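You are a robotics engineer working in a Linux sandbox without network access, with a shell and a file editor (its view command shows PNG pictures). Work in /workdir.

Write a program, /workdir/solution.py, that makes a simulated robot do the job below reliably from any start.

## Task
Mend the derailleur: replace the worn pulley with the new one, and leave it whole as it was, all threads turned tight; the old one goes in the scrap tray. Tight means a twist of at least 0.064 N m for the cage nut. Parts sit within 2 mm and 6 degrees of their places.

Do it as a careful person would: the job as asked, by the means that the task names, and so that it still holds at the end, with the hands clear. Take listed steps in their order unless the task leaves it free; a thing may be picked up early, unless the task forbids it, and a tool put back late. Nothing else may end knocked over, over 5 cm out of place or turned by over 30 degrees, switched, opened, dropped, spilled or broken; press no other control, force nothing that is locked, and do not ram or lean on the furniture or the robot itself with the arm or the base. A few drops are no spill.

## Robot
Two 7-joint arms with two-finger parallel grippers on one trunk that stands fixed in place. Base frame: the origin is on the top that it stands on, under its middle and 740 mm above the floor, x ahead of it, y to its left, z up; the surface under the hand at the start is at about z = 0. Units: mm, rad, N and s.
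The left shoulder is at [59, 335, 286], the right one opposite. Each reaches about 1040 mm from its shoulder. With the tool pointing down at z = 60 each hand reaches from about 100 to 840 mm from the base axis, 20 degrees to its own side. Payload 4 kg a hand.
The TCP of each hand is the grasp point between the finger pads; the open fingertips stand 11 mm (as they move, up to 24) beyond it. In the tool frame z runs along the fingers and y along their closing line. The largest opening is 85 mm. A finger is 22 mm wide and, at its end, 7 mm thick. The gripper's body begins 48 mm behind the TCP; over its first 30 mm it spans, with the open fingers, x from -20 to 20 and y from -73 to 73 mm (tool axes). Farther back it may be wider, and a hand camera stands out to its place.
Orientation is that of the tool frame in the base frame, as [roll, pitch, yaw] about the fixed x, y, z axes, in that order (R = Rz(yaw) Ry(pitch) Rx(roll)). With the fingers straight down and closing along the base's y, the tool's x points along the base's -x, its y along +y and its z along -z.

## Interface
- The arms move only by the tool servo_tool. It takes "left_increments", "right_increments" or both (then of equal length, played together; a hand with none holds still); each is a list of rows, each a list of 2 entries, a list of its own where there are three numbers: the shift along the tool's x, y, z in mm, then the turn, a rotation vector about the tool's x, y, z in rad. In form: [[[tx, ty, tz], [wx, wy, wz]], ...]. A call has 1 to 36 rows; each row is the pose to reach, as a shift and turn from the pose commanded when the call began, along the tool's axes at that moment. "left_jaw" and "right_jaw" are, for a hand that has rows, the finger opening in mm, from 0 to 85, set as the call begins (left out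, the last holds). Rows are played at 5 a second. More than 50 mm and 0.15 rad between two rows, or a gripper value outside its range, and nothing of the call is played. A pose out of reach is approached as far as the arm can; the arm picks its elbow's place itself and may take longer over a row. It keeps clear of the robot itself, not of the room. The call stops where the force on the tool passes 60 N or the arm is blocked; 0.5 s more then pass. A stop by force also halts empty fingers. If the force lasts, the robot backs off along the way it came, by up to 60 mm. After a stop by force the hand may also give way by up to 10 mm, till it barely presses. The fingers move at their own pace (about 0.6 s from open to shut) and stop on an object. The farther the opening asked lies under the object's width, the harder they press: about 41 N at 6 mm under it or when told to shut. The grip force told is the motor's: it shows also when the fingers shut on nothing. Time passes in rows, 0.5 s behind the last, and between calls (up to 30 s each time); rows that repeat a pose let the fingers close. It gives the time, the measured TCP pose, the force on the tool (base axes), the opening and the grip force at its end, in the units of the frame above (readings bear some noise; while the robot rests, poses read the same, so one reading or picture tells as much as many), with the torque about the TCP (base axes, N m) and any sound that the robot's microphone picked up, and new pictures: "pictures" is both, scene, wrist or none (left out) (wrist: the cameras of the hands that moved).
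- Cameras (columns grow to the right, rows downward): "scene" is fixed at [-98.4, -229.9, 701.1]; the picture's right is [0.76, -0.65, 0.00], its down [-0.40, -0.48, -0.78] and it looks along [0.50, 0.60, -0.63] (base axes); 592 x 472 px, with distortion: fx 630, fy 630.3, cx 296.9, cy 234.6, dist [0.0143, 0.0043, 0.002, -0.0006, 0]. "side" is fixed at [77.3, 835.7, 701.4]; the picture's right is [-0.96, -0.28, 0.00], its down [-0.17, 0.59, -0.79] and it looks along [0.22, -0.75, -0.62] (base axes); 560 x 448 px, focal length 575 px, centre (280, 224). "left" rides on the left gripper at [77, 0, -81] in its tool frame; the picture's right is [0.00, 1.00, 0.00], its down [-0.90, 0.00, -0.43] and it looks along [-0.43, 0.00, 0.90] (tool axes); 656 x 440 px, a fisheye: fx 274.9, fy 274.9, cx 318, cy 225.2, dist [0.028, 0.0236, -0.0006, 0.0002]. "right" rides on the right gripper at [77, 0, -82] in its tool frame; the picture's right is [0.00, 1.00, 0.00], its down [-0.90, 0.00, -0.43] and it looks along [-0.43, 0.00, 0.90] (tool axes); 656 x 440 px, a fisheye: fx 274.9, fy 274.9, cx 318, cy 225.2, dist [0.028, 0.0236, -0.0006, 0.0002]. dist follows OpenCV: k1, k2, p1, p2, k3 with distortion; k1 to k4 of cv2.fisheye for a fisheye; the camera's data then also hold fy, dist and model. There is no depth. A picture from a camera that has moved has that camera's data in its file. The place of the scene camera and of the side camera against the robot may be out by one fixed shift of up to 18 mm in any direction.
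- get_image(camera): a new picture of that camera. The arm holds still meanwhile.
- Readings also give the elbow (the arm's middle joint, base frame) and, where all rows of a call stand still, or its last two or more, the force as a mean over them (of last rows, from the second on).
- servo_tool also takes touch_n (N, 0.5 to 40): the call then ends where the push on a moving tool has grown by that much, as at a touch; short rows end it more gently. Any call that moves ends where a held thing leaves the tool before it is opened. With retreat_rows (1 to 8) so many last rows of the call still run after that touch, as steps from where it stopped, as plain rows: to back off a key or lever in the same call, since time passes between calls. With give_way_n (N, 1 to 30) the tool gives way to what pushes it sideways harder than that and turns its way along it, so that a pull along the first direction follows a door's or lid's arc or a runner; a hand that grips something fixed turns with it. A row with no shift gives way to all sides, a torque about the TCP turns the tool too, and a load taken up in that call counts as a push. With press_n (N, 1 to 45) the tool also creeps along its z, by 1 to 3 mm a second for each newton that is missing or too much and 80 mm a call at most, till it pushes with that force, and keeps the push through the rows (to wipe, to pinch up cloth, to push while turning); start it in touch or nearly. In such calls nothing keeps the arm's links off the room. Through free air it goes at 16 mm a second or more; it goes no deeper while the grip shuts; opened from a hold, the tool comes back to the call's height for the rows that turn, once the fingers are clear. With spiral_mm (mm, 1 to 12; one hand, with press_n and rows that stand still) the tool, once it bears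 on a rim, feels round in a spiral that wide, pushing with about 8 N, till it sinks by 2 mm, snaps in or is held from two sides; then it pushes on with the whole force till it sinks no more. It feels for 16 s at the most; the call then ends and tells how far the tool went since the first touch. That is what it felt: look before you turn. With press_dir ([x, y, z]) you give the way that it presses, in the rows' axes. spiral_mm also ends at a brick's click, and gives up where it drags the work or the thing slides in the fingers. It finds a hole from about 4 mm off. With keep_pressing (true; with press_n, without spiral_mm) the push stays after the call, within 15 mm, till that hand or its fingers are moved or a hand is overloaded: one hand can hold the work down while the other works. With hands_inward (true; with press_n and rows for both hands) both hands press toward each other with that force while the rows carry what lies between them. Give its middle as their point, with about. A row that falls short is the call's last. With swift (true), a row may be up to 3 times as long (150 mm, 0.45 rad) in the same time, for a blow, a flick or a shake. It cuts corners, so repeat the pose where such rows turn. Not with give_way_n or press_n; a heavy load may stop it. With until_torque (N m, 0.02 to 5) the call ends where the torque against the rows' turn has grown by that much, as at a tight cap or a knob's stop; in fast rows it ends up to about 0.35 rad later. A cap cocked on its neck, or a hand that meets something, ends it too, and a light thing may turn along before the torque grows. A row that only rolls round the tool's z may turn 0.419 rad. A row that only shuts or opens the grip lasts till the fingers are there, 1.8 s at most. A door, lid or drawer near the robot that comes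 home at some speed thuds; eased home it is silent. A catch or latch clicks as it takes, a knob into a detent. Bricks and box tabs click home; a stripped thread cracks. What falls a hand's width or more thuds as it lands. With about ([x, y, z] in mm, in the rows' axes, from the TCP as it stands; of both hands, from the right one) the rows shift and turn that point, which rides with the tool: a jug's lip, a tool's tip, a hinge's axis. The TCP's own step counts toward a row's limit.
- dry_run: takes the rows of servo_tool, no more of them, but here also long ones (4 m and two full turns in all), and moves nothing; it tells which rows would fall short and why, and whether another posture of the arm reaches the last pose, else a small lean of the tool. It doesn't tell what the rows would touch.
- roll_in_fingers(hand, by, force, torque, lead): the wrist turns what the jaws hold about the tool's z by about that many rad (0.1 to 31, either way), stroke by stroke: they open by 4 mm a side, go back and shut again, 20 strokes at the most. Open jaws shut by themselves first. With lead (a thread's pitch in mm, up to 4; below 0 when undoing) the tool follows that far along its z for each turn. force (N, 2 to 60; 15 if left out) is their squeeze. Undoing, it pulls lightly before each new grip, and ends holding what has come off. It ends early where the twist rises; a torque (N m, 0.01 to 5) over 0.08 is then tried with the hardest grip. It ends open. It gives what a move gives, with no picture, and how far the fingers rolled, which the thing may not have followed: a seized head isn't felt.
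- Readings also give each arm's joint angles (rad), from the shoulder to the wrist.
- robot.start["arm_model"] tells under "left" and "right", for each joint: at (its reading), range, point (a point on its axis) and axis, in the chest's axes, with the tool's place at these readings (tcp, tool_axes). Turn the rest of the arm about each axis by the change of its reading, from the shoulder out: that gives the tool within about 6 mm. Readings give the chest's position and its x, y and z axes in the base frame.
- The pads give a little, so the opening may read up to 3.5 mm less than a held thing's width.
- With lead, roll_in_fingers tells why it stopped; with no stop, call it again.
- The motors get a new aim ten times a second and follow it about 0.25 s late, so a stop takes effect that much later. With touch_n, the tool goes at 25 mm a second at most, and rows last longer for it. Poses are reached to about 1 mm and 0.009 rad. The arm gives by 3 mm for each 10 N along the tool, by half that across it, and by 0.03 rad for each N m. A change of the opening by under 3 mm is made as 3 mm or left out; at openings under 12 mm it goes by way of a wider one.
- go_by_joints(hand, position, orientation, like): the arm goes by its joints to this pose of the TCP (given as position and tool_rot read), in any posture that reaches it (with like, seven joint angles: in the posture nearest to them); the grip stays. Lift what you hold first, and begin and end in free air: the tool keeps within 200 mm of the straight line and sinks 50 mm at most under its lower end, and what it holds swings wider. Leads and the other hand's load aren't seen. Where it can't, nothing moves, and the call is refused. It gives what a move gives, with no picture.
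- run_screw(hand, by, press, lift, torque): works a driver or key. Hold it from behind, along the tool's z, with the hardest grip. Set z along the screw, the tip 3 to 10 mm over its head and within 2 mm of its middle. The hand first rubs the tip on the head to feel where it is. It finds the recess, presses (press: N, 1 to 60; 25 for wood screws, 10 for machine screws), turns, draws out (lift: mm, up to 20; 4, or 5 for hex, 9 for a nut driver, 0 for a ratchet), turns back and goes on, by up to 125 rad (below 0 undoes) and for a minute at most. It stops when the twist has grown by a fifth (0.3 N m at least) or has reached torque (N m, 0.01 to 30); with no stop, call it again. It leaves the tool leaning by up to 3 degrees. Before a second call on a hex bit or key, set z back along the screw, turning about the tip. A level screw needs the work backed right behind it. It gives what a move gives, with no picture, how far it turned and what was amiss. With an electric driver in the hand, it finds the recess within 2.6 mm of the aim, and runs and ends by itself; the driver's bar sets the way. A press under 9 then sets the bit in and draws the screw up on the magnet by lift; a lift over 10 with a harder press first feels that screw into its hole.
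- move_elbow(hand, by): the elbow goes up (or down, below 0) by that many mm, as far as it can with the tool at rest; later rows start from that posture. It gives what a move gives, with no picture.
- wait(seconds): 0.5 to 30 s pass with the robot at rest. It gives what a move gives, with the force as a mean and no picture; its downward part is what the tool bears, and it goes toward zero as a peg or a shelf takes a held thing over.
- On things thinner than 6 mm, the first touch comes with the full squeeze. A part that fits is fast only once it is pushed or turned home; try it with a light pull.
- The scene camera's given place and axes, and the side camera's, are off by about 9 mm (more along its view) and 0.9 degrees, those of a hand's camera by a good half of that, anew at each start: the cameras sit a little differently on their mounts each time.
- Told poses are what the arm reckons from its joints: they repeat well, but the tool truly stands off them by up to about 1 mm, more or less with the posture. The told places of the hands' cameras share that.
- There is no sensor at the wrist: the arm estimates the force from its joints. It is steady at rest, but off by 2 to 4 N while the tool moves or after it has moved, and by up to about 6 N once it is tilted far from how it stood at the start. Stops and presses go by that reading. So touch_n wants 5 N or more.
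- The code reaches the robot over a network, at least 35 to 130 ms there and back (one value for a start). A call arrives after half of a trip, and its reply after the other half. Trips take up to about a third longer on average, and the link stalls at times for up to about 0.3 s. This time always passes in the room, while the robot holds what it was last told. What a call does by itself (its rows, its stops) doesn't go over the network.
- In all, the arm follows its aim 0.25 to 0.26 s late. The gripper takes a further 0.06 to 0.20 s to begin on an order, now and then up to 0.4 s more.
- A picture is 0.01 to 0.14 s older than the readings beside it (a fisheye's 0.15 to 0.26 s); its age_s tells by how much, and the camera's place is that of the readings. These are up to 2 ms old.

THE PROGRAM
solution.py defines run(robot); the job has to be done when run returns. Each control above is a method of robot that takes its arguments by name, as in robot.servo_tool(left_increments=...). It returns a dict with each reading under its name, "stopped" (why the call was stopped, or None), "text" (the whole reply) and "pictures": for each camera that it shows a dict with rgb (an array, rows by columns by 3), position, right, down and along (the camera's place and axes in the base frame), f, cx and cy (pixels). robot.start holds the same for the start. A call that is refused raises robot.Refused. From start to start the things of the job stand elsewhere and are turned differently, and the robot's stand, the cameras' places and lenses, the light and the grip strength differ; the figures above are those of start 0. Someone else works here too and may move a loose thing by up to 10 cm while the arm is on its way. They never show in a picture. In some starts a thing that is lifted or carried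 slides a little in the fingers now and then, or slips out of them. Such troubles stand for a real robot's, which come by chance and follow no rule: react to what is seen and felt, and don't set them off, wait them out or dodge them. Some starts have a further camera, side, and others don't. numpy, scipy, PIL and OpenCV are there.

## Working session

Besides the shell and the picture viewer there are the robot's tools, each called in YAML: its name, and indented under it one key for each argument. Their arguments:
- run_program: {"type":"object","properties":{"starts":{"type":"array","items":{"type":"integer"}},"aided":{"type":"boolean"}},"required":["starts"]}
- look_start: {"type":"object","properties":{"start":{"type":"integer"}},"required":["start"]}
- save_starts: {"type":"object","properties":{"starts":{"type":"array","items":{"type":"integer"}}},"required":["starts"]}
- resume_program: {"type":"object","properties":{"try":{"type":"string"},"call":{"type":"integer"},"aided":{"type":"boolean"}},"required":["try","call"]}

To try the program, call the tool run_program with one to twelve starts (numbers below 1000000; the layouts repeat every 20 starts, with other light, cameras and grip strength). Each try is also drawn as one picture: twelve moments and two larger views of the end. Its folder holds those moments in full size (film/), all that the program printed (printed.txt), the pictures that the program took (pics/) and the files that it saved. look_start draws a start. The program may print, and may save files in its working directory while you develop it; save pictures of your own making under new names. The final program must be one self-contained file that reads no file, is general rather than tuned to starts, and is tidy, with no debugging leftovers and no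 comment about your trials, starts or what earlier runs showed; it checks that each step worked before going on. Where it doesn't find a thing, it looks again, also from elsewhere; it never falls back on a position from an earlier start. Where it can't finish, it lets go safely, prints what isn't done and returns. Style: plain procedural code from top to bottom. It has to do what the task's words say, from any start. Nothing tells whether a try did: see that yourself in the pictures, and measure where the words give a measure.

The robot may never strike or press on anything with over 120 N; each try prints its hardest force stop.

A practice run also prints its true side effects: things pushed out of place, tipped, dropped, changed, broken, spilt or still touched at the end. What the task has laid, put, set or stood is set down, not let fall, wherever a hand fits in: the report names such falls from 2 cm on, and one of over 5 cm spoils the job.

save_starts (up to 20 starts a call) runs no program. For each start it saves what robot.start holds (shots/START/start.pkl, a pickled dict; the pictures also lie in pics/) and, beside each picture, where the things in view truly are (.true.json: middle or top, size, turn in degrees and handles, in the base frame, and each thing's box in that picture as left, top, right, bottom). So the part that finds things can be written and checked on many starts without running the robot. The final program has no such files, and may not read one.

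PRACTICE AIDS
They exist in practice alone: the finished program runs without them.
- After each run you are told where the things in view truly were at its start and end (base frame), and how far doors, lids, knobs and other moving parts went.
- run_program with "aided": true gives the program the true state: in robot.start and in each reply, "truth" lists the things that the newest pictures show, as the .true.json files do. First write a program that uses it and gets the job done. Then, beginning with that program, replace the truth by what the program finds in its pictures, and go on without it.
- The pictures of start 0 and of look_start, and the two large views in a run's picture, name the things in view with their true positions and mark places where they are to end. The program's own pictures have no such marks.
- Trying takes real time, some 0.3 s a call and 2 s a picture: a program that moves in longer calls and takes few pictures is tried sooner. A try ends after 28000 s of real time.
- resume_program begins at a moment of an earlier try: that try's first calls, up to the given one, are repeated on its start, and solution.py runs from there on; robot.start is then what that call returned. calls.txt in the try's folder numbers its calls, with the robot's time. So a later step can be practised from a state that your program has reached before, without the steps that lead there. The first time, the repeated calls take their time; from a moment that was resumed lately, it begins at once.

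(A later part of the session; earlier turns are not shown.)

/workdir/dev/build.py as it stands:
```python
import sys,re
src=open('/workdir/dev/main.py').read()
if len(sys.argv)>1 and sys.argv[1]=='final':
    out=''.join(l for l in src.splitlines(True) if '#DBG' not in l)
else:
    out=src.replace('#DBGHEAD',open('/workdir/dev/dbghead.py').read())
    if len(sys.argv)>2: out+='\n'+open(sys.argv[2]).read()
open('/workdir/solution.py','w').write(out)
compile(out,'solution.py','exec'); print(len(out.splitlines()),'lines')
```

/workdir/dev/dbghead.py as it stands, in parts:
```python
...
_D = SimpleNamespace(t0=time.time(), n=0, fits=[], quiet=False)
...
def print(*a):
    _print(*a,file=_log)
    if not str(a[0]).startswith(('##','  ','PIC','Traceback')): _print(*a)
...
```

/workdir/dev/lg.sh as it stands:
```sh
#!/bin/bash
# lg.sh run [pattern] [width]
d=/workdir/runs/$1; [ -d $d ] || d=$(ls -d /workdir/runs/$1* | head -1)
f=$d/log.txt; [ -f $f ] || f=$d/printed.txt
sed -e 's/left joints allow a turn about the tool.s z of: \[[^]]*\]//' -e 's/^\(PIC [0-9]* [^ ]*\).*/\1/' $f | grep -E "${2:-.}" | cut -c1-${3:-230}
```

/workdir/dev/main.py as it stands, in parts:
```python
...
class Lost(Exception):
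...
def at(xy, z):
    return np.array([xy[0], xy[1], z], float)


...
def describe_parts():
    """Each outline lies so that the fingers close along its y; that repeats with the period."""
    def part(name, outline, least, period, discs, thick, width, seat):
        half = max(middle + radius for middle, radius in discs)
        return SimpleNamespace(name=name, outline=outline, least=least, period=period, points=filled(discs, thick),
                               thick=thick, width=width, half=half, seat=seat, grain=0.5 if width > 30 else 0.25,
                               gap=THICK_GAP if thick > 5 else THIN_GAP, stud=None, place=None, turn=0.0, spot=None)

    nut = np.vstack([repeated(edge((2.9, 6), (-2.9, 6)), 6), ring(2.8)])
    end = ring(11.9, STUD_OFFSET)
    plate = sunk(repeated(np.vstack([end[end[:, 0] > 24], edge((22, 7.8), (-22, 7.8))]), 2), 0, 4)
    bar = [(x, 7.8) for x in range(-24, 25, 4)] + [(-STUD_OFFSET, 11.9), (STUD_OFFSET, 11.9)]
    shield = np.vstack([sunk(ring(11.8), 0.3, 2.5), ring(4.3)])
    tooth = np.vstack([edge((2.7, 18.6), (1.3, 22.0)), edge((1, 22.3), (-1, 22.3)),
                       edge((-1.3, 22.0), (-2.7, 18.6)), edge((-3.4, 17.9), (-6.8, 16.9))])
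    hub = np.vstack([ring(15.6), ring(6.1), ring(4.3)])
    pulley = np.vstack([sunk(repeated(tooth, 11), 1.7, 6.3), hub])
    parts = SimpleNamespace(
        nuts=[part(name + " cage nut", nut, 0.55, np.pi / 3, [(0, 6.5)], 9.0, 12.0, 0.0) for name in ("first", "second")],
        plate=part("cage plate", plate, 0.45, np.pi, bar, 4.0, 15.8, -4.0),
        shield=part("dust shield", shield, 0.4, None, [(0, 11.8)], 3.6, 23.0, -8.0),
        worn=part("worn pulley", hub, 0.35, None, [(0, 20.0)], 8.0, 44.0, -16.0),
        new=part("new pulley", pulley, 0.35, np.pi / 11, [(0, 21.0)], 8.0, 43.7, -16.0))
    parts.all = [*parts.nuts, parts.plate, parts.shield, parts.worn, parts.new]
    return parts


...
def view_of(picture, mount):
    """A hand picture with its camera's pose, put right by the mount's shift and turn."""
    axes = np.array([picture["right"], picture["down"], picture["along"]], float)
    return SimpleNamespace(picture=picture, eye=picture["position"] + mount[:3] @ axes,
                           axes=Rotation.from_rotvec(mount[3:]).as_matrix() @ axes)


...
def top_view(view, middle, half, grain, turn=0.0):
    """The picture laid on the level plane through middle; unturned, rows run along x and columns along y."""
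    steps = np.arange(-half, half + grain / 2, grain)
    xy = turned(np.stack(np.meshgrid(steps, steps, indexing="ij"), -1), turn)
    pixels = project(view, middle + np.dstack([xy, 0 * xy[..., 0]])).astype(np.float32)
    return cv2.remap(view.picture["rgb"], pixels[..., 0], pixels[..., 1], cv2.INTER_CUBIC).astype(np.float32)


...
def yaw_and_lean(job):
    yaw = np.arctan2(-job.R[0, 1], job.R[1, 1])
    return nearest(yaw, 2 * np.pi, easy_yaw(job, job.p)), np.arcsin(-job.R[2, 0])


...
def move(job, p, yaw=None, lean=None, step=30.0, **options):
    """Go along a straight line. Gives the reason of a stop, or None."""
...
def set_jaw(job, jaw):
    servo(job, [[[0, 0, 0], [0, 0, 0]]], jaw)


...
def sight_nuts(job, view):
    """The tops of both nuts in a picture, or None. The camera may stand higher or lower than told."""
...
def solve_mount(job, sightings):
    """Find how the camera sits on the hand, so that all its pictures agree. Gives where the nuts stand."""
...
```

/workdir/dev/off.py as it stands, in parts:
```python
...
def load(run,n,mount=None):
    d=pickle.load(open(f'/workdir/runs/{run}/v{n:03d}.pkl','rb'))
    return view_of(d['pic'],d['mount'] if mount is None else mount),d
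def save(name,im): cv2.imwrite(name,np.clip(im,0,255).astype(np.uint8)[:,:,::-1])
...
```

```bash
cd /workdir; cat > /tmp/c.py <<'E'
exec(open('/workdir/dev/off.py').read())
import time
for d in sorted(glob.glob('/workdir/runs/%s_start*'%sys.argv[1])):
    sight=[]; t=time.time(); n=0
    for f in sorted(glob.glob(d+'/v*.pkl'))[:12]:
        x=pickle.load(open(f,'rb'))
        if not x['where'].replace('mend/','').startswith('calibrate/look_at'): continue
        job=SimpleNamespace(stand=x['stand'],level=x['level'],parts=describe_parts(),mount=np.zeros(6)); n+=1
        v=view_of(x['pic'],np.zeros(6)); tops=sight_nuts(job,v)
        if tops is not None: sight.append((v,tops))
        T=[t_['centre'] for t_ in x['truth'] if t_['name']=='cage nut']
    try: nuts=solve_mount(job,sight); print(d[-11:],len(sight),'/',n,[round(s[1][0,2]-102.6) for s in sight],job.mount[:3].round(1),nuts.ravel().round(1),'%.0fs'%(time.time()-t))
    except Exception as e: print(d,len(sight),repr(e))
E
(python3 /tmp/c.py 016 > /tmp/a1 2>&1 & python3 /tmp/c.py 017 >/tmp/a2 2>&1; wait); cat /tmp/a1 /tmp/a2
```

```text
Traceback (most recent call last):
  File "/tmp/c.py", line 8, in <module>
    job=SimpleNamespace(stand=x['stand'],level=x['level'],parts=describe_parts(),mount=np.zeros(6)); n+=1
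                              ~^^^^^^^^^
KeyError: 'stand'
017_start10 5 / 5 [0, 0, 0, 0, 0] [2.1 4.3 0.5] [363.9 431.9 364.  368.1] 0s
017_start11 5 / 5 [0, 0, 0, 0, 0] [ 1.5  0.3 -1.5] [314.9 431.9 315.  367.6] 0s
017_start12 5 / 5 [0, 0, 0, 0, 0] [0.3 2.1 3.3] [365.1 332.  365.  268.1] 0s
017_start15 5 / 5 [0, -7, -7, -7, -7] [-0.2  3.7 -8.1] [365.2  81.9 365.4  17.7] 1s
017_start21 5 / 5 [0, 0, 0, 0, 0] [4.  3.6 0.6] [365.   82.  365.   17.9] 1s
017_start23 4 / 5 [7, 14, 7, 14] [ 8.8 -3.9 13.3] [315.  381.9 314.8 318.1] 1s
017_start32 5 / 5 [0, 0, 0, 0, 7] [-0.8 -8.8 -3.9] [365.1 332.7 364.8 268.7] 1s
017_start33 5 / 5 [0, 0, 0, 0, 0] [ 2.4  2.7 -3.2] [364.9 282.5 365.1 218.9] 1s
017_start35 5 / 5 [0, 0, 0, 0, 0] [-2.2 -6.7 -3.2] [365.4  82.  365.3  18. ] 1s
/017_start8 5 / 5 [7, 7, 7, 7, 14] [-0.7 -2.6 10.1] [315.8 331.5 315.6 267.5] 1s
```

```bash
cd /workdir; cat > dev/exp_slip.py <<'E'
_fly,_handle=fly,handle
_rng=np.random.default_rng()
PDROP=0.55
TN={'first cage nut':'cage nut','second cage nut':'cage nut','cage plate':'outer cage plate','dust shield':'dust shield','worn pulley':'worn pulley','new pulley':'pulley'}
def handle(job,part,put_down):
    _D.drop=_rng.random()<PDROP; _D.flies=0; _D.last=put_down is not park and _rng.random()<0.5; _D.story=[]
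    try: _handle(job,part,put_down)
    finally:
        if _D.story: _print(part.name[:6],put_down.__name__[:4],' '.join(_D.story))
def fly(job,p,yaw,lean=0.0,jaw=None):
    if job.held and getattr(_D,'drop',False) and not job.held.slack:
        _D.flies+=1
        if _D.flies>_D.last:
            _D.drop=False; u=_rng.random()*0.9; yaw0,lean0=yaw_and_lean(job)
            _fly(job,job.p+u*(at(p,job.p[2])-job.p),yaw0+u*(yaw-yaw0),lean0+u*(lean-lean0))
            held,job.held=job.held,None
            move(job,at(p,job.p[2]),yaw,lean,jaw=held.width+6); job.held=held; _D.story.append('DROP'); set_jaw(job,0)
    _fly(job,p,yaw,lean,jaw)
_search=search_for
def search_for(job,part,surveys):
    pose=_search(job,part,surveys)
    T=[t for t in _D.truth if t['name']==TN[part.name] and 'centre' in t]
    if pose is None: _D.story.append('none')
    else:
        t=min(T,key=lambda t:np.linalg.norm(pose.centre-t['centre'])) if T else None
        _D.story.append('(%d,%d,%d'%tuple(pose.centre-at(job.stand.place,0))+(' t%d e%d)'%(t['tilt'],np.linalg.norm(pose.centre-t['centre'])) if t else ')'))
    return pose
_dbg=dbg
def dbg(*a,loud=False):
    _dbg(*a)
    if loud: _D.story.append(a[3][0]+'+-'[not a[4]])
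_p2=print
def print(*a):
    if 'slipped' in str(a[0]): _print(*a,file=_log); _D.story.append('L')
    else: _p2(*a)
E
python3 dev/build.py dbg dev/exp_slip.py
```

```text
1279 lines
```

run_program:
  starts: [40,41,43,46,50,51]
  aided: true

```text
start 40: the program ran to its end; ended at 1003 s after 709 calls; force stops 0; side effects: none; picture: runs/018_start40/film.png
truly, at the start (base frame, mm): dust shield middle [315.0, 332.0, 88.0], turned -90.0 degrees; pulley middle [205.0, 180.0, 21.0], turned -90.0 degrees; dust shield middle [315.0, 268.0, 77.0], turned -90.0 degrees; dust shield middle [315.0, 268.0, 88.0], turned -90.0 degrees; pulley middle [315.0, 268.0, 82.0], turned -90.0 degrees; outer cage plate middle [315.0, 300.0, 92.0], turned -90.0 degrees; cage nut middle [315.0, 332.0, 98.0], turned -90.0 degrees; cage nut middle [315.0, 268.0, 98.0], turned -90.0 degrees; worn pulley middle [315.0, 332.0, 82.0], turned -90.0 degrees; scrap tray top [325.0, 142.0, 13.0], turned -90.0 degrees; pedal cage frame middle [385.0, -5.0, 65.0], turned -90.0 degrees; tread block middle [390.0, -102.0, 53.0], turned -90.0 degrees; scrap tray middle [325.0, 142.0, 22.0], turned -90.0 degrees; outer end plate middle [315.0, -5.0, 20.0], turned -90.0 degrees; derailleur leaflet middle [560.0, 312.0, 133.0], turned -90.0 degrees; tread block middle [310.0, -102.0, 53.0], turned -90.0 degrees
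truly, at the end (base frame, mm): dust shield middle [315.0, 331.0, 88.0], turned -90.0 degrees; pulley middle [205.0, 179.0, 21.0], turned -90.0 degrees; dust shield middle [315.0, 267.0, 88.0], turned -90.0 degrees; pulley middle [315.0, 267.0, 82.0], turned -90.0 degrees; outer cage plate middle [315.0, 299.0, 92.0], turned -90.0 degrees; cage nut middle [357.0, 399.0, 14.0], turned 90.0 degrees; cage nut middle [456.0, 374.0, 5.0], turned -87.0 degrees; worn pulley middle [315.0, 331.0, 82.0], turned -90.0 degrees; scrap tray top [325.0, 142.0, 13.0], turned -90.0 degrees; derailleur stand middle [315.0, 295.0, 56.0], turned -90.0 degrees; derailleur board middle [300.0, 300.0, 11.0], turned -90.0 degrees; scrap tray middle [325.0, 142.0, 22.0], turned -90.0 degrees; derailleur leaflet middle [564.0, 312.0, 133.0], turned -91.0 degrees; tread block middle [310.0, -102.0, 53.0], turned -90.0 degrees; tread block middle [390.0, -102.0, 53.0], turned -90.0 degrees; pedal cage frame middle [385.0, -5.0, 65.0], turned -90.0 degrees
second park DROP L t- (139,74,5 t180 e1) f- (138,74,5 t180 e2) f- (139,74,5 t180 e2) f- (139,74,6 t180 e2) f- (138,74,5 t180 e2) f- (139,74,5 t180 e2) f- (139,74,5 t180 e2) f- (139,74,5 t180 e2) f- (139,74,6 t180 e2) f- (139,74,4 t180 e1) f- (138,74,5 t180 e2) f- (138,74,5 t180 e2) f- (139,74,5 t180 e2) f- (139,74,5 t180 e2)
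Not finished: Failed('the second cage nut could not be put in its place')
Not done: take off the second cage nut, take off the cage plate, take off the dust shield, scrap the worn pulley, fit the new pulley, fit the dust shield, fit the cage plate, fit the first cage nut, fit the second cage nut

start 41: the program ran to its end; ended at 1961 s after 1175 calls; force stops 0; side effects: none; picture: runs/018_start41/film.png
truly, at the start (base frame, mm): dust shield middle [365.0, 82.0, 88.0], turned -90.0 degrees; pulley middle [255.0, -70.0, 21.0], turned -90.0 degrees; pulley middle [365.0, 18.0, 82.0], turned -90.0 degrees; outer cage plate middle [365.0, 50.0, 92.0], turned -90.0 degrees; cage nut middle [365.0, 82.0, 98.0], turned -90.0 degrees; cage nut middle [365.0, 18.0, 98.0], turned -90.0 degrees; worn pulley middle [365.0, 82.0, 82.0], turned -90.0 degrees; scrap tray top [375.0, -108.0, 13.0], turned -90.0 degrees; derailleur leaflet middle [618.0, 85.0, 133.0], turned -90.0 degrees; derailleur stand middle [365.0, 46.0, 56.0], turned -90.0 degrees; pedal cage frame middle [435.0, -255.0, 65.0], turned -90.0 degrees; derailleur board middle [350.0, 50.0, 11.0], turned -90.0 degrees; tread block middle [440.0, -352.0, 53.0], turned -90.0 degrees; outer end plate middle [365.0, -255.0, 20.0], turned -90.0 degrees; scrap tray middle [375.0, -108.0, 22.0], turned -90.0 degrees; tread block middle [360.0, -352.0, 53.0], turned -90.0 degrees
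truly, at the end (base frame, mm): dust shield middle [365.0, 82.0, 88.0], turned -91.0 degrees; pulley middle [365.0, 82.0, 82.0], turned -65.0 degrees; pulley middle [364.0, 18.0, 82.0], turned -104.0 degrees; outer cage plate middle [364.0, 50.0, 92.0], turned 90.0 degrees; cage nut middle [364.0, 82.0, 98.0], turned 1.0 degrees; cage nut middle [364.0, 18.0, 98.0], turned -179.0 degrees; worn pulley middle [378.0, -112.0, 17.0], turned -105.0 degrees; scrap tray top [375.0, -108.0, 13.0], turned -90.0 degrees; derailleur stand middle [364.0, 46.0, 56.0], turned -90.0 degrees; derailleur board middle [350.0, 50.0, 11.0], turned -90.0 degrees; scrap tray middle [375.0, -108.0, 22.0], turned -90.0 degrees; derailleur leaflet middle [618.0, 85.0, 133.0], turned -90.0 degrees; pedal cage frame middle [435.0, -255.0, 65.0], turned -90.0 degrees; outer end plate middle [365.0, -255.0, 20.0], turned -90.0 degrees; brass block nut middle [240.0, -225.0, 21.0], turned -90.0 degrees; tread block middle [360.0, -352.0, 53.0], turned -90.0 degrees
first  park DROP L t- (38,184,16 t90 e1) f+
second park DROP L t- (-107,0,14 t0 e1) f+
worn p scra DROP L t- (11,-81,24 t146 e2) f+
new pu put_ DROP L t- (-2,5,79 t8 e3) f+
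dust s put_ DROP L t- (-30,-4,35 t0 e2) f+
cage p put_ DROP L t- (1,-5,95 t0 e9) f+
first  put_ DROP L t- (1,10,96 t180 e1) f+
second put_ DROP L t- (-72,-13,15 t0 e3) f+
The derailleur is mended.

start 43: the program ran to its end; ended at 837 s after 626 calls; force stops 0; side effects: none; picture: runs/018_start43/film.png
truly, at the start (base frame, mm): dust shield middle [315.0, 382.0, 88.0], turned -90.0 degrees; pulley middle [205.0, 230.0, 21.0], turned -90.0 degrees; dust shield middle [315.0, 318.0, 88.0], turned -90.0 degrees; pulley middle [315.0, 318.0, 82.0], turned -90.0 degrees; outer cage plate middle [315.0, 350.0, 92.0], turned -90.0 degrees; cage nut middle [315.0, 382.0, 98.0], turned -90.0 degrees; cage nut middle [315.0, 318.0, 98.0], turned -90.0 degrees; worn pulley middle [315.0, 382.0, 82.0], turned -90.0 degrees; scrap tray top [325.0, 192.0, 13.0], turned -90.0 degrees; pedal cage frame middle [385.0, 45.0, 65.0], turned -90.0 degrees; tread block middle [390.0, -52.0, 53.0], turned -90.0 degrees; tread block middle [310.0, -52.0, 53.0], turned -90.0 degrees; outer end plate middle [315.0, 45.0, 20.0], turned -90.0 degrees; chrome barrel middle [245.0, -52.0, 52.0], turned -90.0 degrees; black dust cap middle [248.0, 45.0, 22.0], turned -90.0 degrees; block board middle [290.0, 10.0, 14.0], turned -90.0 degrees
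truly, at the end (base frame, mm): dust shield middle [315.0, 382.0, 88.0], turned -90.0 degrees; pulley middle [205.0, 230.0, 21.0], turned -90.0 degrees; dust shield middle [315.0, 318.0, 88.0], turned -90.0 degrees; pulley middle [315.0, 318.0, 82.0], turned -90.0 degrees; outer cage plate middle [315.0, 350.0, 92.0], turned -90.0 degrees; cage nut middle [344.0, 427.0, 14.0], turned 107.0 degrees; cage nut middle [315.0, 318.0, 98.0], turned -90.0 degrees; worn pulley middle [315.0, 382.0, 82.0], turned -90.0 degrees; scrap tray top [325.0, 192.0, 13.0], turned -90.0 degrees; derailleur stand middle [315.0, 345.0, 56.0], turned -90.0 degrees; derailleur board middle [300.0, 350.0, 11.0], turned -90.0 degrees; scrap tray middle [325.0, 192.0, 22.0], turned -90.0 degrees; derailleur leaflet middle [566.0, 344.0, 133.0], turned -92.0 degrees; tread block middle [310.0, -52.0, 53.0], turned -90.0 degrees; tread block middle [390.0, -52.0, 53.0], turned -90.0 degrees; pedal cage frame middle [385.0, 45.0, 65.0], turned -90.0 degrees
first  park DROP L t- (29,74,15 t0 e2) f- (29,72,15 t0 e4) f- (29,71,15 t0 e5) f- (29,74,15 t0 e2) f- (29,74,16 t0 e3) f- (29,74,15 t0 e2) f- (29,72,15 t0 e4) f- (29,74,15 t0 e3) f- (29,72,16 t0 e5) f- (29,72,16 t0 e5) f- (29,71,15 t0 e5) f- (29,74,15 t0 e3) f- (29,72,15 t0 e4) f-
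Not finished: Refused('it found no way there; nothing moved')
Not done: take off the first cage nut, take off the second cage nut, take off the cage plate, take off the dust shield, scrap the worn pulley, fit the new pulley, fit the dust shield, fit the cage plate, fit the first cage nut, fit the second cage nut

start 46: the program ran to its end; ended at 1488 s after 1070 calls; force stops 0; side effects: none; picture: runs/018_start46/film.png
truly, at the start (base frame, mm): dust shield middle [365.0, 332.0, 88.0], turned -90.0 degrees; pulley middle [255.0, 180.0, 21.0], turned -90.0 degrees; dust shield middle [365.0, 268.0, 88.0], turned -90.0 degrees; pulley middle [365.0, 268.0, 82.0], turned -90.0 degrees; outer cage plate middle [365.0, 300.0, 92.0], turned -90.0 degrees; cage nut middle [365.0, 332.0, 98.0], turned -90.0 degrees; cage nut middle [365.0, 268.0, 98.0], turned -90.0 degrees; worn pulley middle [365.0, 332.0, 82.0], turned -90.0 degrees; scrap tray top [359.0, 150.0, 13.0], turned -80.0 degrees; pedal cage frame middle [435.0, -5.0, 65.0], turned -90.0 degrees; tread block middle [360.0, -102.0, 53.0], turned -90.0 degrees; outer end plate middle [365.0, -5.0, 20.0], turned -90.0 degrees; tread block middle [440.0, -102.0, 53.0], turned -90.0 degrees; black dust cap middle [298.0, -5.0, 22.0], turned -90.0 degrees; chrome barrel middle [295.0, -102.0, 52.0], turned -90.0 degrees; block board middle [340.0, -40.0, 14.0], turned -90.0 degrees
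truly, at the end (base frame, mm): dust shield middle [364.0, 331.0, 88.0], turned -13.0 degrees; pulley middle [364.0, 332.0, 82.0], turned 113.0 degrees; pulley middle [364.0, 267.0, 82.0], turned -101.0 degrees; outer cage plate middle [364.0, 300.0, 92.0], turned 90.0 degrees; cage nut middle [389.0, 278.0, 60.0], turned 112.0 degrees; cage nut middle [338.0, 394.0, 14.0], turned 150.0 degrees; worn pulley middle [359.0, 143.0, 17.0], turned -102.0 degrees; scrap tray top [361.0, 151.0, 13.0], turned -81.0 degrees; derailleur stand middle [365.0, 295.0, 56.0], turned -90.0 degrees; derailleur board middle [350.0, 300.0, 11.0], turned -90.0 degrees; scrap tray middle [361.0, 151.0, 22.0], turned -81.0 degrees; derailleur leaflet middle [614.0, 300.0, 133.0], turned -91.0 degrees; tread block middle [360.0, -102.0, 53.0], turned -90.0 degrees; chrome barrel middle [295.0, -102.0, 52.0], turned -90.0 degrees; tread block middle [440.0, -102.0, 53.0], turned -90.0 degrees; pedal cage frame middle [435.0, -5.0, 65.0], turned -90.0 degrees
first  park DROP L t- (28,82,15 t0 e1) f+
dust s park DROP L t- (42,60,32 t0 e1) f+
new pu put_ DROP L t- (77,25,14 t180 e1) f+
dust s put_ DROP L t- (3,26,91 t59 e5) f+
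cage p put_ DROP L t- (20,-119,27 t19 e1) f+
first  put_ DROP L t- (28,-27,55 t28 e7) f- (28,-29,57 t28 e8) f- (27,-26,57 t28 e5) f- (26,-25,60 t28 e3) f- (-277,79,5 t0 e252) f-
Not finished: Refused('85.3 is not a number from 0 to 85')
Not done: fit the first cage nut, fit the second cage nut

start 50: the program ran to its end; ended at 952 s after 711 calls; force stops 0; side effects: none; picture: runs/018_start50/film.png
truly, at the start (base frame, mm): dust shield middle [365.0, 432.0, 88.0], turned -90.0 degrees; pulley middle [255.0, 280.0, 21.0], turned -90.0 degrees; dust shield middle [365.0, 368.0, 88.0], turned -90.0 degrees; pulley middle [365.0, 368.0, 82.0], turned -90.0 degrees; outer cage plate middle [365.0, 400.0, 92.0], turned -90.0 degrees; cage nut middle [365.0, 432.0, 98.0], turned -90.0 degrees; cage nut middle [365.0, 368.0, 98.0], turned -90.0 degrees; worn pulley middle [365.0, 432.0, 82.0], turned -90.0 degrees; scrap tray top [375.0, 242.0, 13.0], turned -90.0 degrees; tread block middle [360.0, -2.0, 53.0], turned -90.0 degrees; tread block middle [440.0, -2.0, 53.0], turned -90.0 degrees; chrome barrel middle [295.0, -2.0, 52.0], turned -90.0 degrees; pedal cage frame middle [435.0, 95.0, 65.0], turned -90.0 degrees; outer end plate middle [365.0, 95.0, 20.0], turned -90.0 degrees; black dust cap middle [298.0, 95.0, 22.0], turned -90.0 degrees; block board middle [340.0, 60.0, 14.0], turned -90.0 degrees
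truly, at the end (base frame, mm): dust shield middle [365.0, 432.0, 88.0], turned -92.0 degrees; pulley middle [255.0, 280.0, 21.0], turned -90.0 degrees; dust shield middle [365.0, 368.0, 88.0], turned -90.0 degrees; pulley middle [365.0, 367.0, 82.0], turned -90.0 degrees; outer cage plate middle [316.0, 487.0, 11.0], turned -140.0 degrees; cage nut middle [407.0, 501.0, 14.0], turned 90.0 degrees; cage nut middle [451.0, 485.0, 14.0], turned 90.0 degrees; worn pulley middle [365.0, 431.0, 82.0], turned -92.0 degrees; scrap tray top [375.0, 242.0, 13.0], turned -90.0 degrees; derailleur stand middle [365.0, 395.0, 56.0], turned -90.0 degrees; derailleur board middle [350.0, 400.0, 11.0], turned -90.0 degrees; scrap tray middle [375.0, 242.0, 22.0], turned -90.0 degrees; derailleur leaflet middle [614.0, 388.0, 133.0], turned -88.0 degrees; tread block middle [360.0, -2.0, 53.0], turned -90.0 degrees; chrome barrel middle [295.0, -2.0, 52.0], turned -90.0 degrees; tread block middle [440.0, -2.0, 53.0], turned -90.0 degrees
cage p park DROP L t- (-50,87,12 t180 e2) f- (-50,87,13 t180 e2) f- (-49,87,12 t180 e2) f- (-50,87,13 t180 e2) f- (-50,87,12 t180 e2) f- (-50,87,12 t180 e2) f- (-50,87,12 t180 e2) f- (-50,87,12 t180 e2) f- (-50,87,12 t180 e2) f- (-50,87,12 t180 e2) f- (-49,87,12 t180 e2) f- (-50,87,12 t180 e2) f- (-50,87,12 t180 e2) f- (-50,87,12 t180 e2)
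Not finished: Failed('the cage plate could not be put in its place')
Not done: take off the cage plate, take off the dust shield, scrap the worn pulley, fit the new pulley, fit the dust shield, fit the cage plate, fit the first cage nut, fit the second cage nut

start 51: the program ran to its end; ended at 991 s after 713 calls; force stops 0; side effects: none; picture: runs/018_start51/film.png
truly, at the start (base frame, mm): dust shield middle [315.0, 432.0, 88.0], turned -90.0 degrees; pulley middle [205.0, 280.0, 21.0], turned -90.0 degrees; dust shield middle [315.0, 368.0, 88.0], turned -90.0 degrees; pulley middle [315.0, 368.0, 82.0], turned -90.0 degrees; outer cage plate middle [315.0, 400.0, 92.0], turned -90.0 degrees; cage nut middle [315.0, 432.0, 98.0], turned -90.0 degrees; cage nut middle [315.0, 368.0, 98.0], turned -90.0 degrees; worn pulley middle [315.0, 432.0, 82.0], turned -90.0 degrees; scrap tray top [325.0, 242.0, 13.0], turned -90.0 degrees; tread block middle [390.0, -2.0, 53.0], turned -90.0 degrees; pedal cage frame middle [385.0, 95.0, 65.0], turned -90.0 degrees; tread block middle [310.0, -2.0, 53.0], turned -90.0 degrees; chrome barrel middle [245.0, -2.0, 52.0], turned -90.0 degrees; outer end plate middle [315.0, 95.0, 20.0], turned -90.0 degrees; derailleur leaflet middle [563.0, 399.0, 133.0], turned -90.0 degrees; black dust cap middle [248.0, 95.0, 22.0], turned -90.0 degrees
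truly, at the end (base frame, mm): dust shield middle [315.0, 432.0, 88.0], turned -90.0 degrees; pulley middle [205.0, 280.0, 21.0], turned -90.0 degrees; dust shield middle [315.0, 368.0, 88.0], turned -90.0 degrees; pulley middle [315.0, 368.0, 82.0], turned -90.0 degrees; outer cage plate middle [233.0, 505.0, 11.0], turned -72.0 degrees; cage nut middle [354.0, 498.0, 14.0], turned 90.0 degrees; cage nut middle [402.0, 487.0, 14.0], turned 90.0 degrees; worn pulley middle [315.0, 432.0, 82.0], turned -90.0 degrees; scrap tray top [325.0, 242.0, 13.0], turned -90.0 degrees; derailleur stand middle [315.0, 396.0, 56.0], turned -90.0 degrees; derailleur board middle [300.0, 400.0, 11.0], turned -90.0 degrees; scrap tray middle [325.0, 242.0, 22.0], turned -90.0 degrees; derailleur leaflet middle [563.0, 399.0, 133.0], turned -90.0 degrees; tread block middle [390.0, -2.0, 53.0], turned -90.0 degrees; tread block middle [310.0, -2.0, 53.0], turned -90.0 degrees; pedal cage frame middle [385.0, 95.0, 65.0], turned -90.0 degrees
cage p park DROP L t- (-79,103,13 t0 e3) f- (-79,103,13 t0 e3) f- (-79,104,13 t0 e3) f- (-79,103,13 t0 e3) f- (-79,103,13 t0 e3) f- (-78,103,13 t0 e3) f- (-78,104,12 t0 e3) f- (-78,103,13 t0 e4) f- (-79,104,13 t0 e3) f- (-79,103,13 t0 e3) f- (-79,103,12 t0 e3) f- (-78,104,13 t0 e4) f- (-79,103,13 t0 e4) f- (-79,104,14 t0 e4)
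Not finished: Failed('the cage plate could not be put in its place')
Not done: take off the cage plate, take off the dust shield, scrap the worn pulley, fit the new pulley, fit the dust shield, fit the cage plate, fit the first cage nut, fit the second cage nut
```

```bash
cd /workdir; for r in 40 43 50 51; do echo == $r; dev/lg.sh 018_start$r 'fish_out|grip choice|searched' 215 | grep -v -E 'PIC|fly/move |fish_out/fly p|look_at' | head -17; done
```

```text
== 40
## searched second cage nut (array([454.1, 374. ,   5.4]), array([ 0.142, -0.322,  0.936]), np.float64(0.8321482863969907))
   fit 31 1 handle/handle/fish_out/best_fit/<genexpr>/match [455.56 374.6    9.88] 0.624 score 0.95
   fit 31 2 handle/handle/fish_out/nut_on_its_side/match [454.59 372.59  11.38] 0.631 score 0.65
## grip choice (array([448.006, 377.999,  24.206]), np.float64(-3.5646860362958606), -0.25) 146.3243350572732
  382.3 rt609 handle/handle/fish_out/fly/fly p[448.5 378.  146.5] e[0.5 0.  0.3] F[2.3, 1.4, 0.8] Tz-0.12 w28.8/0.0 
  385.9 rt610 handle/handle/fish_out/feel/move p[447.6 377.2  86.6] e[-0.4 -0.8  0.2] F[0.3, 1.9, 1.3] Tz0.08 w28.8/0.1 
  389.5 rt612 handle/handle/fish_out/feel/move p[446.7 378.3  34.8] e[-1.3  0.3  8.2] F[1.5, 1.7, 0.9] Tz-0.05 w28.8/0.1  | stopped in row 15 (left hand): the force on the tool changed by as much as was asked; the c
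  390.2 rt613 handle/handle/fish_out/move p[447.6 377.8  36. ] e[ 0.9 -0.5  0.1] F[1.4, 1.6, 1.0] Tz-0.01 w28.8/0.1 
  391.2 rt613 handle/handle/fish_out/grip/set_jaw p[447.6 377.8  37.1] e[ 0.9 -0.5  1.2] F[2.3, 1.8, 0.6] Tz-0.03 w0.0/19.3 
  392.4 rt614 handle/handle/fish_out/grip/set_jaw p[447.6 377.8  37.1] e[ 0.9 -0.5  1.2] F[2.3, 1.9, 0.6] Tz-0.03 w20.9/0.0 
## searched second cage nut (array([453.8, 374.7,   5.4]), array([0.193, 0.096, 0.977]), np.float64(0.8571752685020988))
   fit 37 1 handle/handle/fish_out/best_fit/<genexpr>/match [455.31 374.39   9.9 ] 0.589 score 0.96
   fit 37 2 handle/handle/fish_out/nut_on_its_side/match [454.4  372.37  11.4 ] 0.609 score 0.68
## grip choice (array([449.932, 377.047,  25.561]), np.float64(-0.45830768367485675), 0) 152.22845803308792
  430.4 rt637 handle/handle/fish_out/fly/fly p[449.6 377.6 145.8] e[-0.3  0.6 -0.4] F[0.1, 0.7, -0.2] Tz-0.03 w28.8/0.1 
  434.2 rt639 handle/handle/fish_out/feel/move p[449.8 376.8  83.6] e[-0.1 -0.2 -0.3] F[0.6, 0.6, 1.3] Tz0.06 w28.8/0.1 
  437.7 rt641 handle/handle/fish_out/feel/move p[449.5 377.4  34.9] e[-0.4  0.4  9.3] F[-0.5, 0.7, 0.5] Tz0.08 w28.8/0.1  | stopped in row 15 (left hand): the force on the tool changed by as much as was asked; the c
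== 43
## searched first cage nut (array([343.4, 424.8,  15.7]), array([ 0.276, -0.461,  0.843]), np.float64(0.7957645409556837))
   fit 24 1 handle/handle/fish_out/best_fit/<genexpr>/match [343.18 427.36  20.2 ] 0.833 score 0.94
   fit 24 2 handle/handle/fish_out/nut_on_its_side/match [343.43 427.17  21.7 ] 2.904 score 0.59
## grip choice (array([340.657, 435.254,  33.306]), np.float64(-1.2609820336399447), 0.25) 41.44031605911295
  248.4 rt352 handle/handle/fish_out/fly/fly p[340.6 435.6 145.9] e[-0.1  0.3  0.1] F[1.2, 0.3, -0.5] Tz-0.34 w28.8/0.1 
  251.8 rt353 handle/handle/fish_out/feel/move p[340.4 435.1  90. ] e[-0.3 -0.2 -0.8] F[-0.9, -0.1, -0.7] Tz-0.05 w28.8/0.1 
  254.7 rt357 handle/handle/fish_out/feel/move p[340.6 435.   51.4] e[-0.1 -0.3 15.7] F[0.6, 1.9, 0.0] Tz-0.22 w28.8/0.0  | stopped in row 12 (left hand): the force on the tool changed by as much as was asked; the c
  255.5 rt359 handle/handle/fish_out/move p[340.2 435.1  52.5] e[-0.4  0.1 -0. ] F[1.0, 1.2, -1.5] Tz-0.33 w28.8/0.2 
  256.5 rt359 handle/handle/fish_out/grip/set_jaw p[340.3 435.1  52.4] e[-0.3  0.1 -0.1] F[0.9, 1.1, -1.6] Tz-0.34 w0.0/19.1 
  257.5 rt359 handle/handle/fish_out/grip/set_jaw p[340.3 435.1  52.5] e[-0.3  0.1 -0. ] F[0.9, 1.2, -1.4] Tz-0.34 w20.7/0.1 
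## searched first cage nut (array([343.6, 422.3,  15.3]), array([ 0.005, -0.484,  0.875]), np.float64(0.8149367232173623))
   fit 30 1 handle/handle/fish_out/best_fit/<genexpr>/match [343.34 427.38  19.76] 0.823 score 0.94
   fit 30 2 handle/handle/fish_out/nut_on_its_side/match [342.01 426.4   21.26] 1.383 score 0.56
## grip choice (array([347.419, 431.781,  34.661]), np.float64(-2.319020048023451), 0) 47.697732103840764
  292.3 rt382 handle/handle/fish_out/fly/fly p[346.8 432.  145.9] e[-0.6  0.2  0.1] F[0.1, 0.3, 0.6] Tz-0.27 w28.8/0.1 
  295.7 rt384 handle/handle/fish_out/feel/move p[347.  432.   90.1] e[-0.4  0.2 -0.1] F[0.8, 1.3, -0.7] Tz-0.28 w28.8/0.0 
  298.4 rt386 handle/handle/fish_out/feel/move p[346.7 432.   54.6] e[-0.7  0.2 19.9] F[-0.3, 1.0, 0.2] Tz-0.06 w28.8/0.1  | stopped in row 11 (left hand): the force on the tool changed by as much as was asked; the 
== 50
## searched cage plate (array([314.6, 487.6,  12.8]), array([-0.045,  0.058,  0.997]), np.float64(0.7566086631538966))
## grip choice (array([322.57 , 494.345,  31.598]), np.float64(-2.437312125743693), 0.5) 104.24206952517093
  416.5 rt652 handle/handle/fish_out/fly/fly p[322.1 494.5 146.2] e[-0.5  0.2  0.1] F[1.5, -1.3, -0.1] Tz-0.01 w33.1/0.1 
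  419.8 rt653 handle/handle/fish_out/feel/move p[322.4 494.2  91. ] e[-0.2 -0.1 -0.2] F[0.6, -1.5, -1.1] Tz0.15 w33.1/0.1 
  423.1 rt657 handle/handle/fish_out/feel/move p[322.5 494.9  46. ] e[-0.1  0.6  9.6] F[0.7, -0.5, -0.4] Tz0.01 w33.1/0.1  | stopped in row 14 (left hand): the force on the tool changed by as much as was asked; the 
  423.9 rt658 handle/handle/fish_out/move p[322.2 494.6  47.5] e[-0.3 -0.3  0.1] F[0.8, -1.2, -0.5] Tz-0.02 w33.1/0.2 
  425.0 rt659 handle/handle/fish_out/grip/set_jaw p[322.2 494.7  47.5] e[-0.3 -0.2  0.1] F[0.6, -1.2, -0.5] Tz-0.01 w0.0/30.7 
  426.2 rt659 handle/handle/fish_out/grip/set_jaw p[322.1 494.6  47.5] e[-0.4 -0.3  0.1] F[0.7, -1.4, -0.7] Tz-0.02 w24.8/0.1 
## searched cage plate (array([314.7, 487.7,  13. ]), array([ 0.021, -0.018,  1.   ]), np.float64(0.7541874595342426))
## grip choice (array([322.666, 494.423,  31.598]), np.float64(-2.44211638131841), 0.5) 143.9880710505562
  454.6 rt679 handle/handle/fish_out/fly/fly p[322.5 493.8 146. ] e[-0.2 -0.6 -0.1] F[0.2, -0.6, -0.8] Tz0.1 w32.9/0.0 
  457.9 rt681 handle/handle/fish_out/feel/move p[322.7 494.6  91.7] e[0.  0.2 0.5] F[1.6, -1.0, -0.8] Tz0.01 w32.9/0.1 
  461.3 rt685 handle/handle/fish_out/feel/move p[322.7 495.   46.1] e[0.  0.6 9.7] F[1.1, -0.8, -0.3] Tz-0.01 w32.9/0.0  | stopped in row 14 (left hand): the force on the tool changed by as much as was asked; the co
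  462.0 rt686 handle/handle/fish_out/move p[322.4 494.4  47.4] e[-0.3 -0.6 -0.1] F[1.3, -2.3, -0.2] Tz-0.06 w32.9/0.0 
  463.0 rt687 handle/handle/fish_out/grip/set_jaw p[322.4 494.5  47.4] e[-0.3 -0.5 -0.1] F[1.4, -2.2, 0.0] Tz-0.08 w0.0/33.2 
  464.1 rt687 handle/handle/fish_out/grip/set_jaw p[322.4 494.4  47.4] e[-0.3 -0.6 -0.1] F[1.4, -2.4, -0.2] Tz-0.09 w24.8/0.0 
## searched cage plate (array([314.7, 487.3,  12.9]), array([ 0.035, -0.046,  0.998]), np.float64(0.7628617540944004))
== 51
## searched cage plate (array([235.4, 503.8,  13.2]), array([0.154, 0.047, 0.987]), np.float64(0.7585857503498911))
## grip choice (array([234.657, 506.161,  33.944]), np.float64(-1.277111639881654), 0.25) 18.839784923092694
  448.7 rt679 handle/handle/fish_out/fly/fly p[234.6 505.5 145.3] e[-0.1 -0.7 -0.6] F[0.7, 1.5, 0.8] Tz-0.02 w32.7/0.1 
  452.1 rt680 handle/handle/fish_out/feel/move p[235.1 505.3  90.6] e[ 0.4 -0.9 -0.2] F[0.7, 0.5, 3.8] Tz0.04 w32.7/0.0 
  455.5 rt686 handle/handle/fish_out/feel/move p[235.1 504.8  42.2] e[ 0.4 -1.4  6.4] F[0.7, 3.4, 4.1] Tz-0.07 w32.7/0.0  | stopped in row 14 (left hand): the force on the tool changed by as much as was asked; the c
  456.3 rt691 handle/handle/fish_out/move p[235.3 505.2  43.2] e[ 0.2  0.4 -0.4] F[0.8, 1.0, 0.3] Tz-0.12 w32.7/0.0 
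  457.6 rt694 handle/handle/fish_out/grip/set_jaw p[235.4 505.7  43.7] e[0.3 0.9 0.1] F[0.2, 2.0, 1.9] Tz-0.06 w0.0/30.2 
  458.8 rt695 handle/handle/fish_out/grip/set_jaw p[235.4 505.7  43.7] e[0.3 0.9 0.1] F[0.2, 1.8, 1.9] Tz-0.07 w24.9/0.0 
## searched cage plate (array([235.5, 503.9,  13.2]), array([0.156, 0.057, 0.986]), np.float64(0.7563072842440864))
## grip choice (array([234.795, 506.21 ,  33.944]), np.float64(-1.2788813338172624), 0.25) 58.965442001463494
  490.9 rt717 handle/handle/fish_out/fly/fly p[235.4 505.6 145.3] e[ 0.6 -0.6 -0.6] F[0.4, 2.3, 2.7] Tz0.06 w32.4/0.0 
  494.4 rt718 handle/handle/fish_out/feel/move p[235.4 505.8  90.6] e[ 0.6 -0.4 -0.2] F[-0.5, 1.0, 3.4] Tz-0.04 w32.4/0.1 
  497.8 rt723 handle/handle/fish_out/feel/move p[234.8 505.7  43.8] e[ 0.  -0.5  8. ] F[0.0, 1.4, 2.6] Tz-0.02 w32.4/0.1  | stopped in row 14 (left hand): the force on the tool changed by as much as was asked; the c
  498.7 rt726 handle/handle/fish_out/move p[235.1 505.8  45. ] e[ 0.3  0.1 -0.2] F[1.1, 1.8, 1.3] Tz-0.01 w32.4/0.1 
  499.9 rt727 handle/handle/fish_out/grip/set_jaw p[235.  505.8  44.9] e[ 0.2  0.1 -0.3] F[0.8, 1.7, 1.3] Tz0.0 w0.0/30.3 
  501.0 rt728 handle/handle/fish_out/grip/set_jaw p[235.  505.8  44.9] e[ 0.2  0.1 -0.3] F[1.0, 1.6, 1.2] Tz-0.01 w24.9/0.1 
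## searched cage plate (array([235.5, 503.9,  13.8]), array([0.157, 0.055, 0.986]), np.float64(0.7529831626899948))
```

```bash
cd /workdir; cat > /tmp/v.py <<'E'
exec(open('/workdir/dev/off.py').read())
ims=[]
for run,c in (('40',(456,374,5)),('43',(344,427,14)),('50',(316,487,11)),('51',(233,505,11)),('46',(391,275,57))):
    fs=sorted(glob.glob('/workdir/runs/018_start%s/v*.pkl'%run)); row=[]
    for f in fs[-9:]:
        x=pickle.load(open(f,'rb')); v=view_of(x['pic'],x['mount'])
        row.append((np.linalg.norm(v.eye[:2]-c[:2]),top_view(v,np.array(c,float),60,0.4)[:300,:300]))
    row.sort(key=lambda r:r[0]); ims.append(np.vstack([row[0][1],row[3][1]]))
save('/tmp/o.png',np.hstack(ims))
E
python3 /tmp/v.py; dev/lg.sh 018_start43 . 260 | tail -22 | grep -v PIC | head -8;  dev/lg.sh 018_start46 'fish_out|grip choice|searched|gripped' 215 | grep -v -E 'PIC|fly/move |fish_out/fly/fly p|look_at' | tail -38 | cut -c1-190 | grep -v -E 'set_jaw.*/0\.[0-9] '
```

```text
    ~~~^^^^^^^^^^^^^^^^^^^^^^^^
  File "solution.py", line 1262, in fly
    _fly(job,p,yaw,lean,jaw)
    ~~~~^^^^^^^^^^^^^^^^^^^^
  File "solution.py", line 423, in fly
    note(job, job.robot.go_by_joints(hand="left", position=p.tolist(), like=list(job.reading["left_joint angles"]),
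              ~~~~~~~~~~~~~~~~~~~~~~^^^^^^^^^^^^^^^^^^^^^^^^^^^^^^^^^^^^^^^^^^^^^^^^^^^^^^^^^^^^^^^^^^^^^^^^^^^^^^^
                                     orientation=Rotation.from_matrix(job.R).as_euler("xyz").tolist()))
## grip choice (array([396.752, 390.15 ,  34.661]), np.float64(-1.55043138830801), 0.0) 8.015814862025458
## gripped first cage nut [-0.35  0.03 24.08] 11.9
## searched first cage nut (array([392.7, 272.5,  55.6]), array([-0.801,  0.156,  0.577]), np.float64(0.16676779752890397))
   fit 118 1 handle/handle/fish_out/best_fit/<genexpr>/match [387.55 276.63  60.1 ] 0.045 score 0.57
   fit 118 2 handle/handle/fish_out/nut_on_its_side/match [387.15 274.15  61.6 ] 1.077 score 0.54
## grip choice (array([395.83 , 277.006,  70.747]), np.float64(-3.096206358689281), 0.25) 423.857499527187
  1293.2 rt1551 handle/handle/fish_out/feel/move p[395.6 276.4 103.7] e[-0.2 -0.6 33. ] F[0.8, -1.4, 1.4] Tz0.1 w28.9/0.5  | stopped in row 13 (left hand): the force on the tool changed by a
  1294.0 rt1557 handle/handle/fish_out/move p[395.2 277.2 105. ] e[-0.4  0.8  0.2] F[0.5, -0.6, -0.2] Tz0.1 w28.9/0.0 
  1295.1 rt1563 handle/handle/fish_out/grip/set_jaw p[395.4 277.2 105.1] e[-0.2  0.8  0.3] F[1.6, 0.6, 0.9] Tz0.13 w0.0/36.1 
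## searched first cage nut (array([392.7, 271.2,  57.4]), array([0.681, 0.043, 0.731]), np.float64(0.28407131473798397))
   fit 124 1 handle/handle/fish_out/best_fit/<genexpr>/match [386.65 276.37  61.9 ] 0.653 score 0.53
   fit 124 2 handle/handle/fish_out/nut_on_its_side/match [387.66 274.33  63.4 ] 0.820 score 0.50
## grip choice (array([394.304, 273.184,  67.539]), np.float64(-3.535876794165679), 0.25) 476.35372146104964
  1340.5 rt1612 handle/handle/fish_out/feel/move p[394.6 273.2 113.7] e[ 0.3  0.  46.2] F[2.8, 0.4, 1.6] Tz0.18 w29.2/0.3  | stopped in row 10 (left hand): the force on the tool changed by a
  1341.3 rt1621 handle/handle/fish_out/move p[394.4 273.2 114.6] e[-0.2  0.  -0.2] F[2.7, -0.6, 0.8] Tz0.15 w29.2/0.0 
  1342.5 rt1622 handle/handle/fish_out/grip/set_jaw p[394.3 273.2 114.7] e[-0.3  0.  -0.1] F[2.6, -0.5, 0.5] Tz0.2 w0.0/32.6 
## searched first cage nut (array([391.5, 274. ,  57.7]), array([0.549, 0.061, 0.834]), np.float64(0.31140067427971035))
   fit 130 1 handle/handle/fish_out/best_fit/<genexpr>/match [394.92 276.71  62.15] 0.052 score 0.49
   fit 130 2 handle/handle/fish_out/nut_on_its_side/match [386.26 270.95  63.65] 2.566 score 0.49
## grip choice (array([395.055, 265.239,  75.731]), np.float64(-3.7173048920903238), 0.5) 448.44141076677755
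  1385.3 rt1664 handle/handle/fish_out/feel/move p[395.4 264.8 111.1] e[ 0.3 -0.4 35.4] F[2.9, -1.4, 0.0] Tz0.26 w28.9/0.0  | stopped in row 11 (left hand): the force on the tool changed by 
  1386.1 rt1668 handle/handle/fish_out/move p[394.9 265.7 111.9] e[-0.5  0.9 -0.3] F[1.3, -1.6, -0.4] Tz0.27 w28.9/0.0 
  1387.4 rt1669 handle/handle/fish_out/grip/set_jaw p[395.1 265.2 111.9] e[-0.3  0.4 -0.3] F[1.3, -1.3, -0.5] Tz0.32 w0.0/36.5 
## searched first cage nut (array([390.7, 275.2,  60.7]), array([0.399, 0.085, 0.913]), np.float64(0.28067711181034694))
   fit 136 1 handle/handle/fish_out/best_fit/<genexpr>/match [388.88 279.28  65.21] 0.773 score 0.49
   fit 136 2 handle/handle/fish_out/nut_on_its_side/match [392.99 278.18  66.71] 2.079 score 0.56
## grip choice (array([398.091, 269.026,  74.781]), np.float64(-4.20396291616213), 0.5) 422.1614147134813
  1433.0 rt1712 handle/handle/fish_out/feel/move p[399.  269.2 109.4] e[ 0.9  0.2 34.6] F[4.0, -1.0, 1.4] Tz0.21 w28.9/0.1  | stopped in row 11 (left hand): the force on the tool changed by 
  1433.8 rt1717 handle/handle/fish_out/move p[398.1 268.8 110.7] e[-0.9 -0.4  0.2] F[4.0, 0.0, 0.6] Tz0.24 w28.9/0.1 
  1435.1 rt1720 handle/handle/fish_out/grip/set_jaw p[398.1 268.8 110.6] e[-0.9 -0.4  0.1] F[1.9, -0.4, 0.9] Tz0.22 w0.0/36.3 
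## searched first cage nut (array([ 86.1, 380. ,   5.2]), array([-0.228,  0.345,  0.911]), np.float64(0.3717408498361319))
   fit 142 1 handle/handle/fish_out/best_fit/<genexpr>/match [ 92.01 376.73   9.66] 0.366 score 0.14
   fit 142 2 handle/handle/fish_out/nut_on_its_side/match [ 89.06 376.5   11.16] 2.572 score 0.31
## grip choice None inf
```

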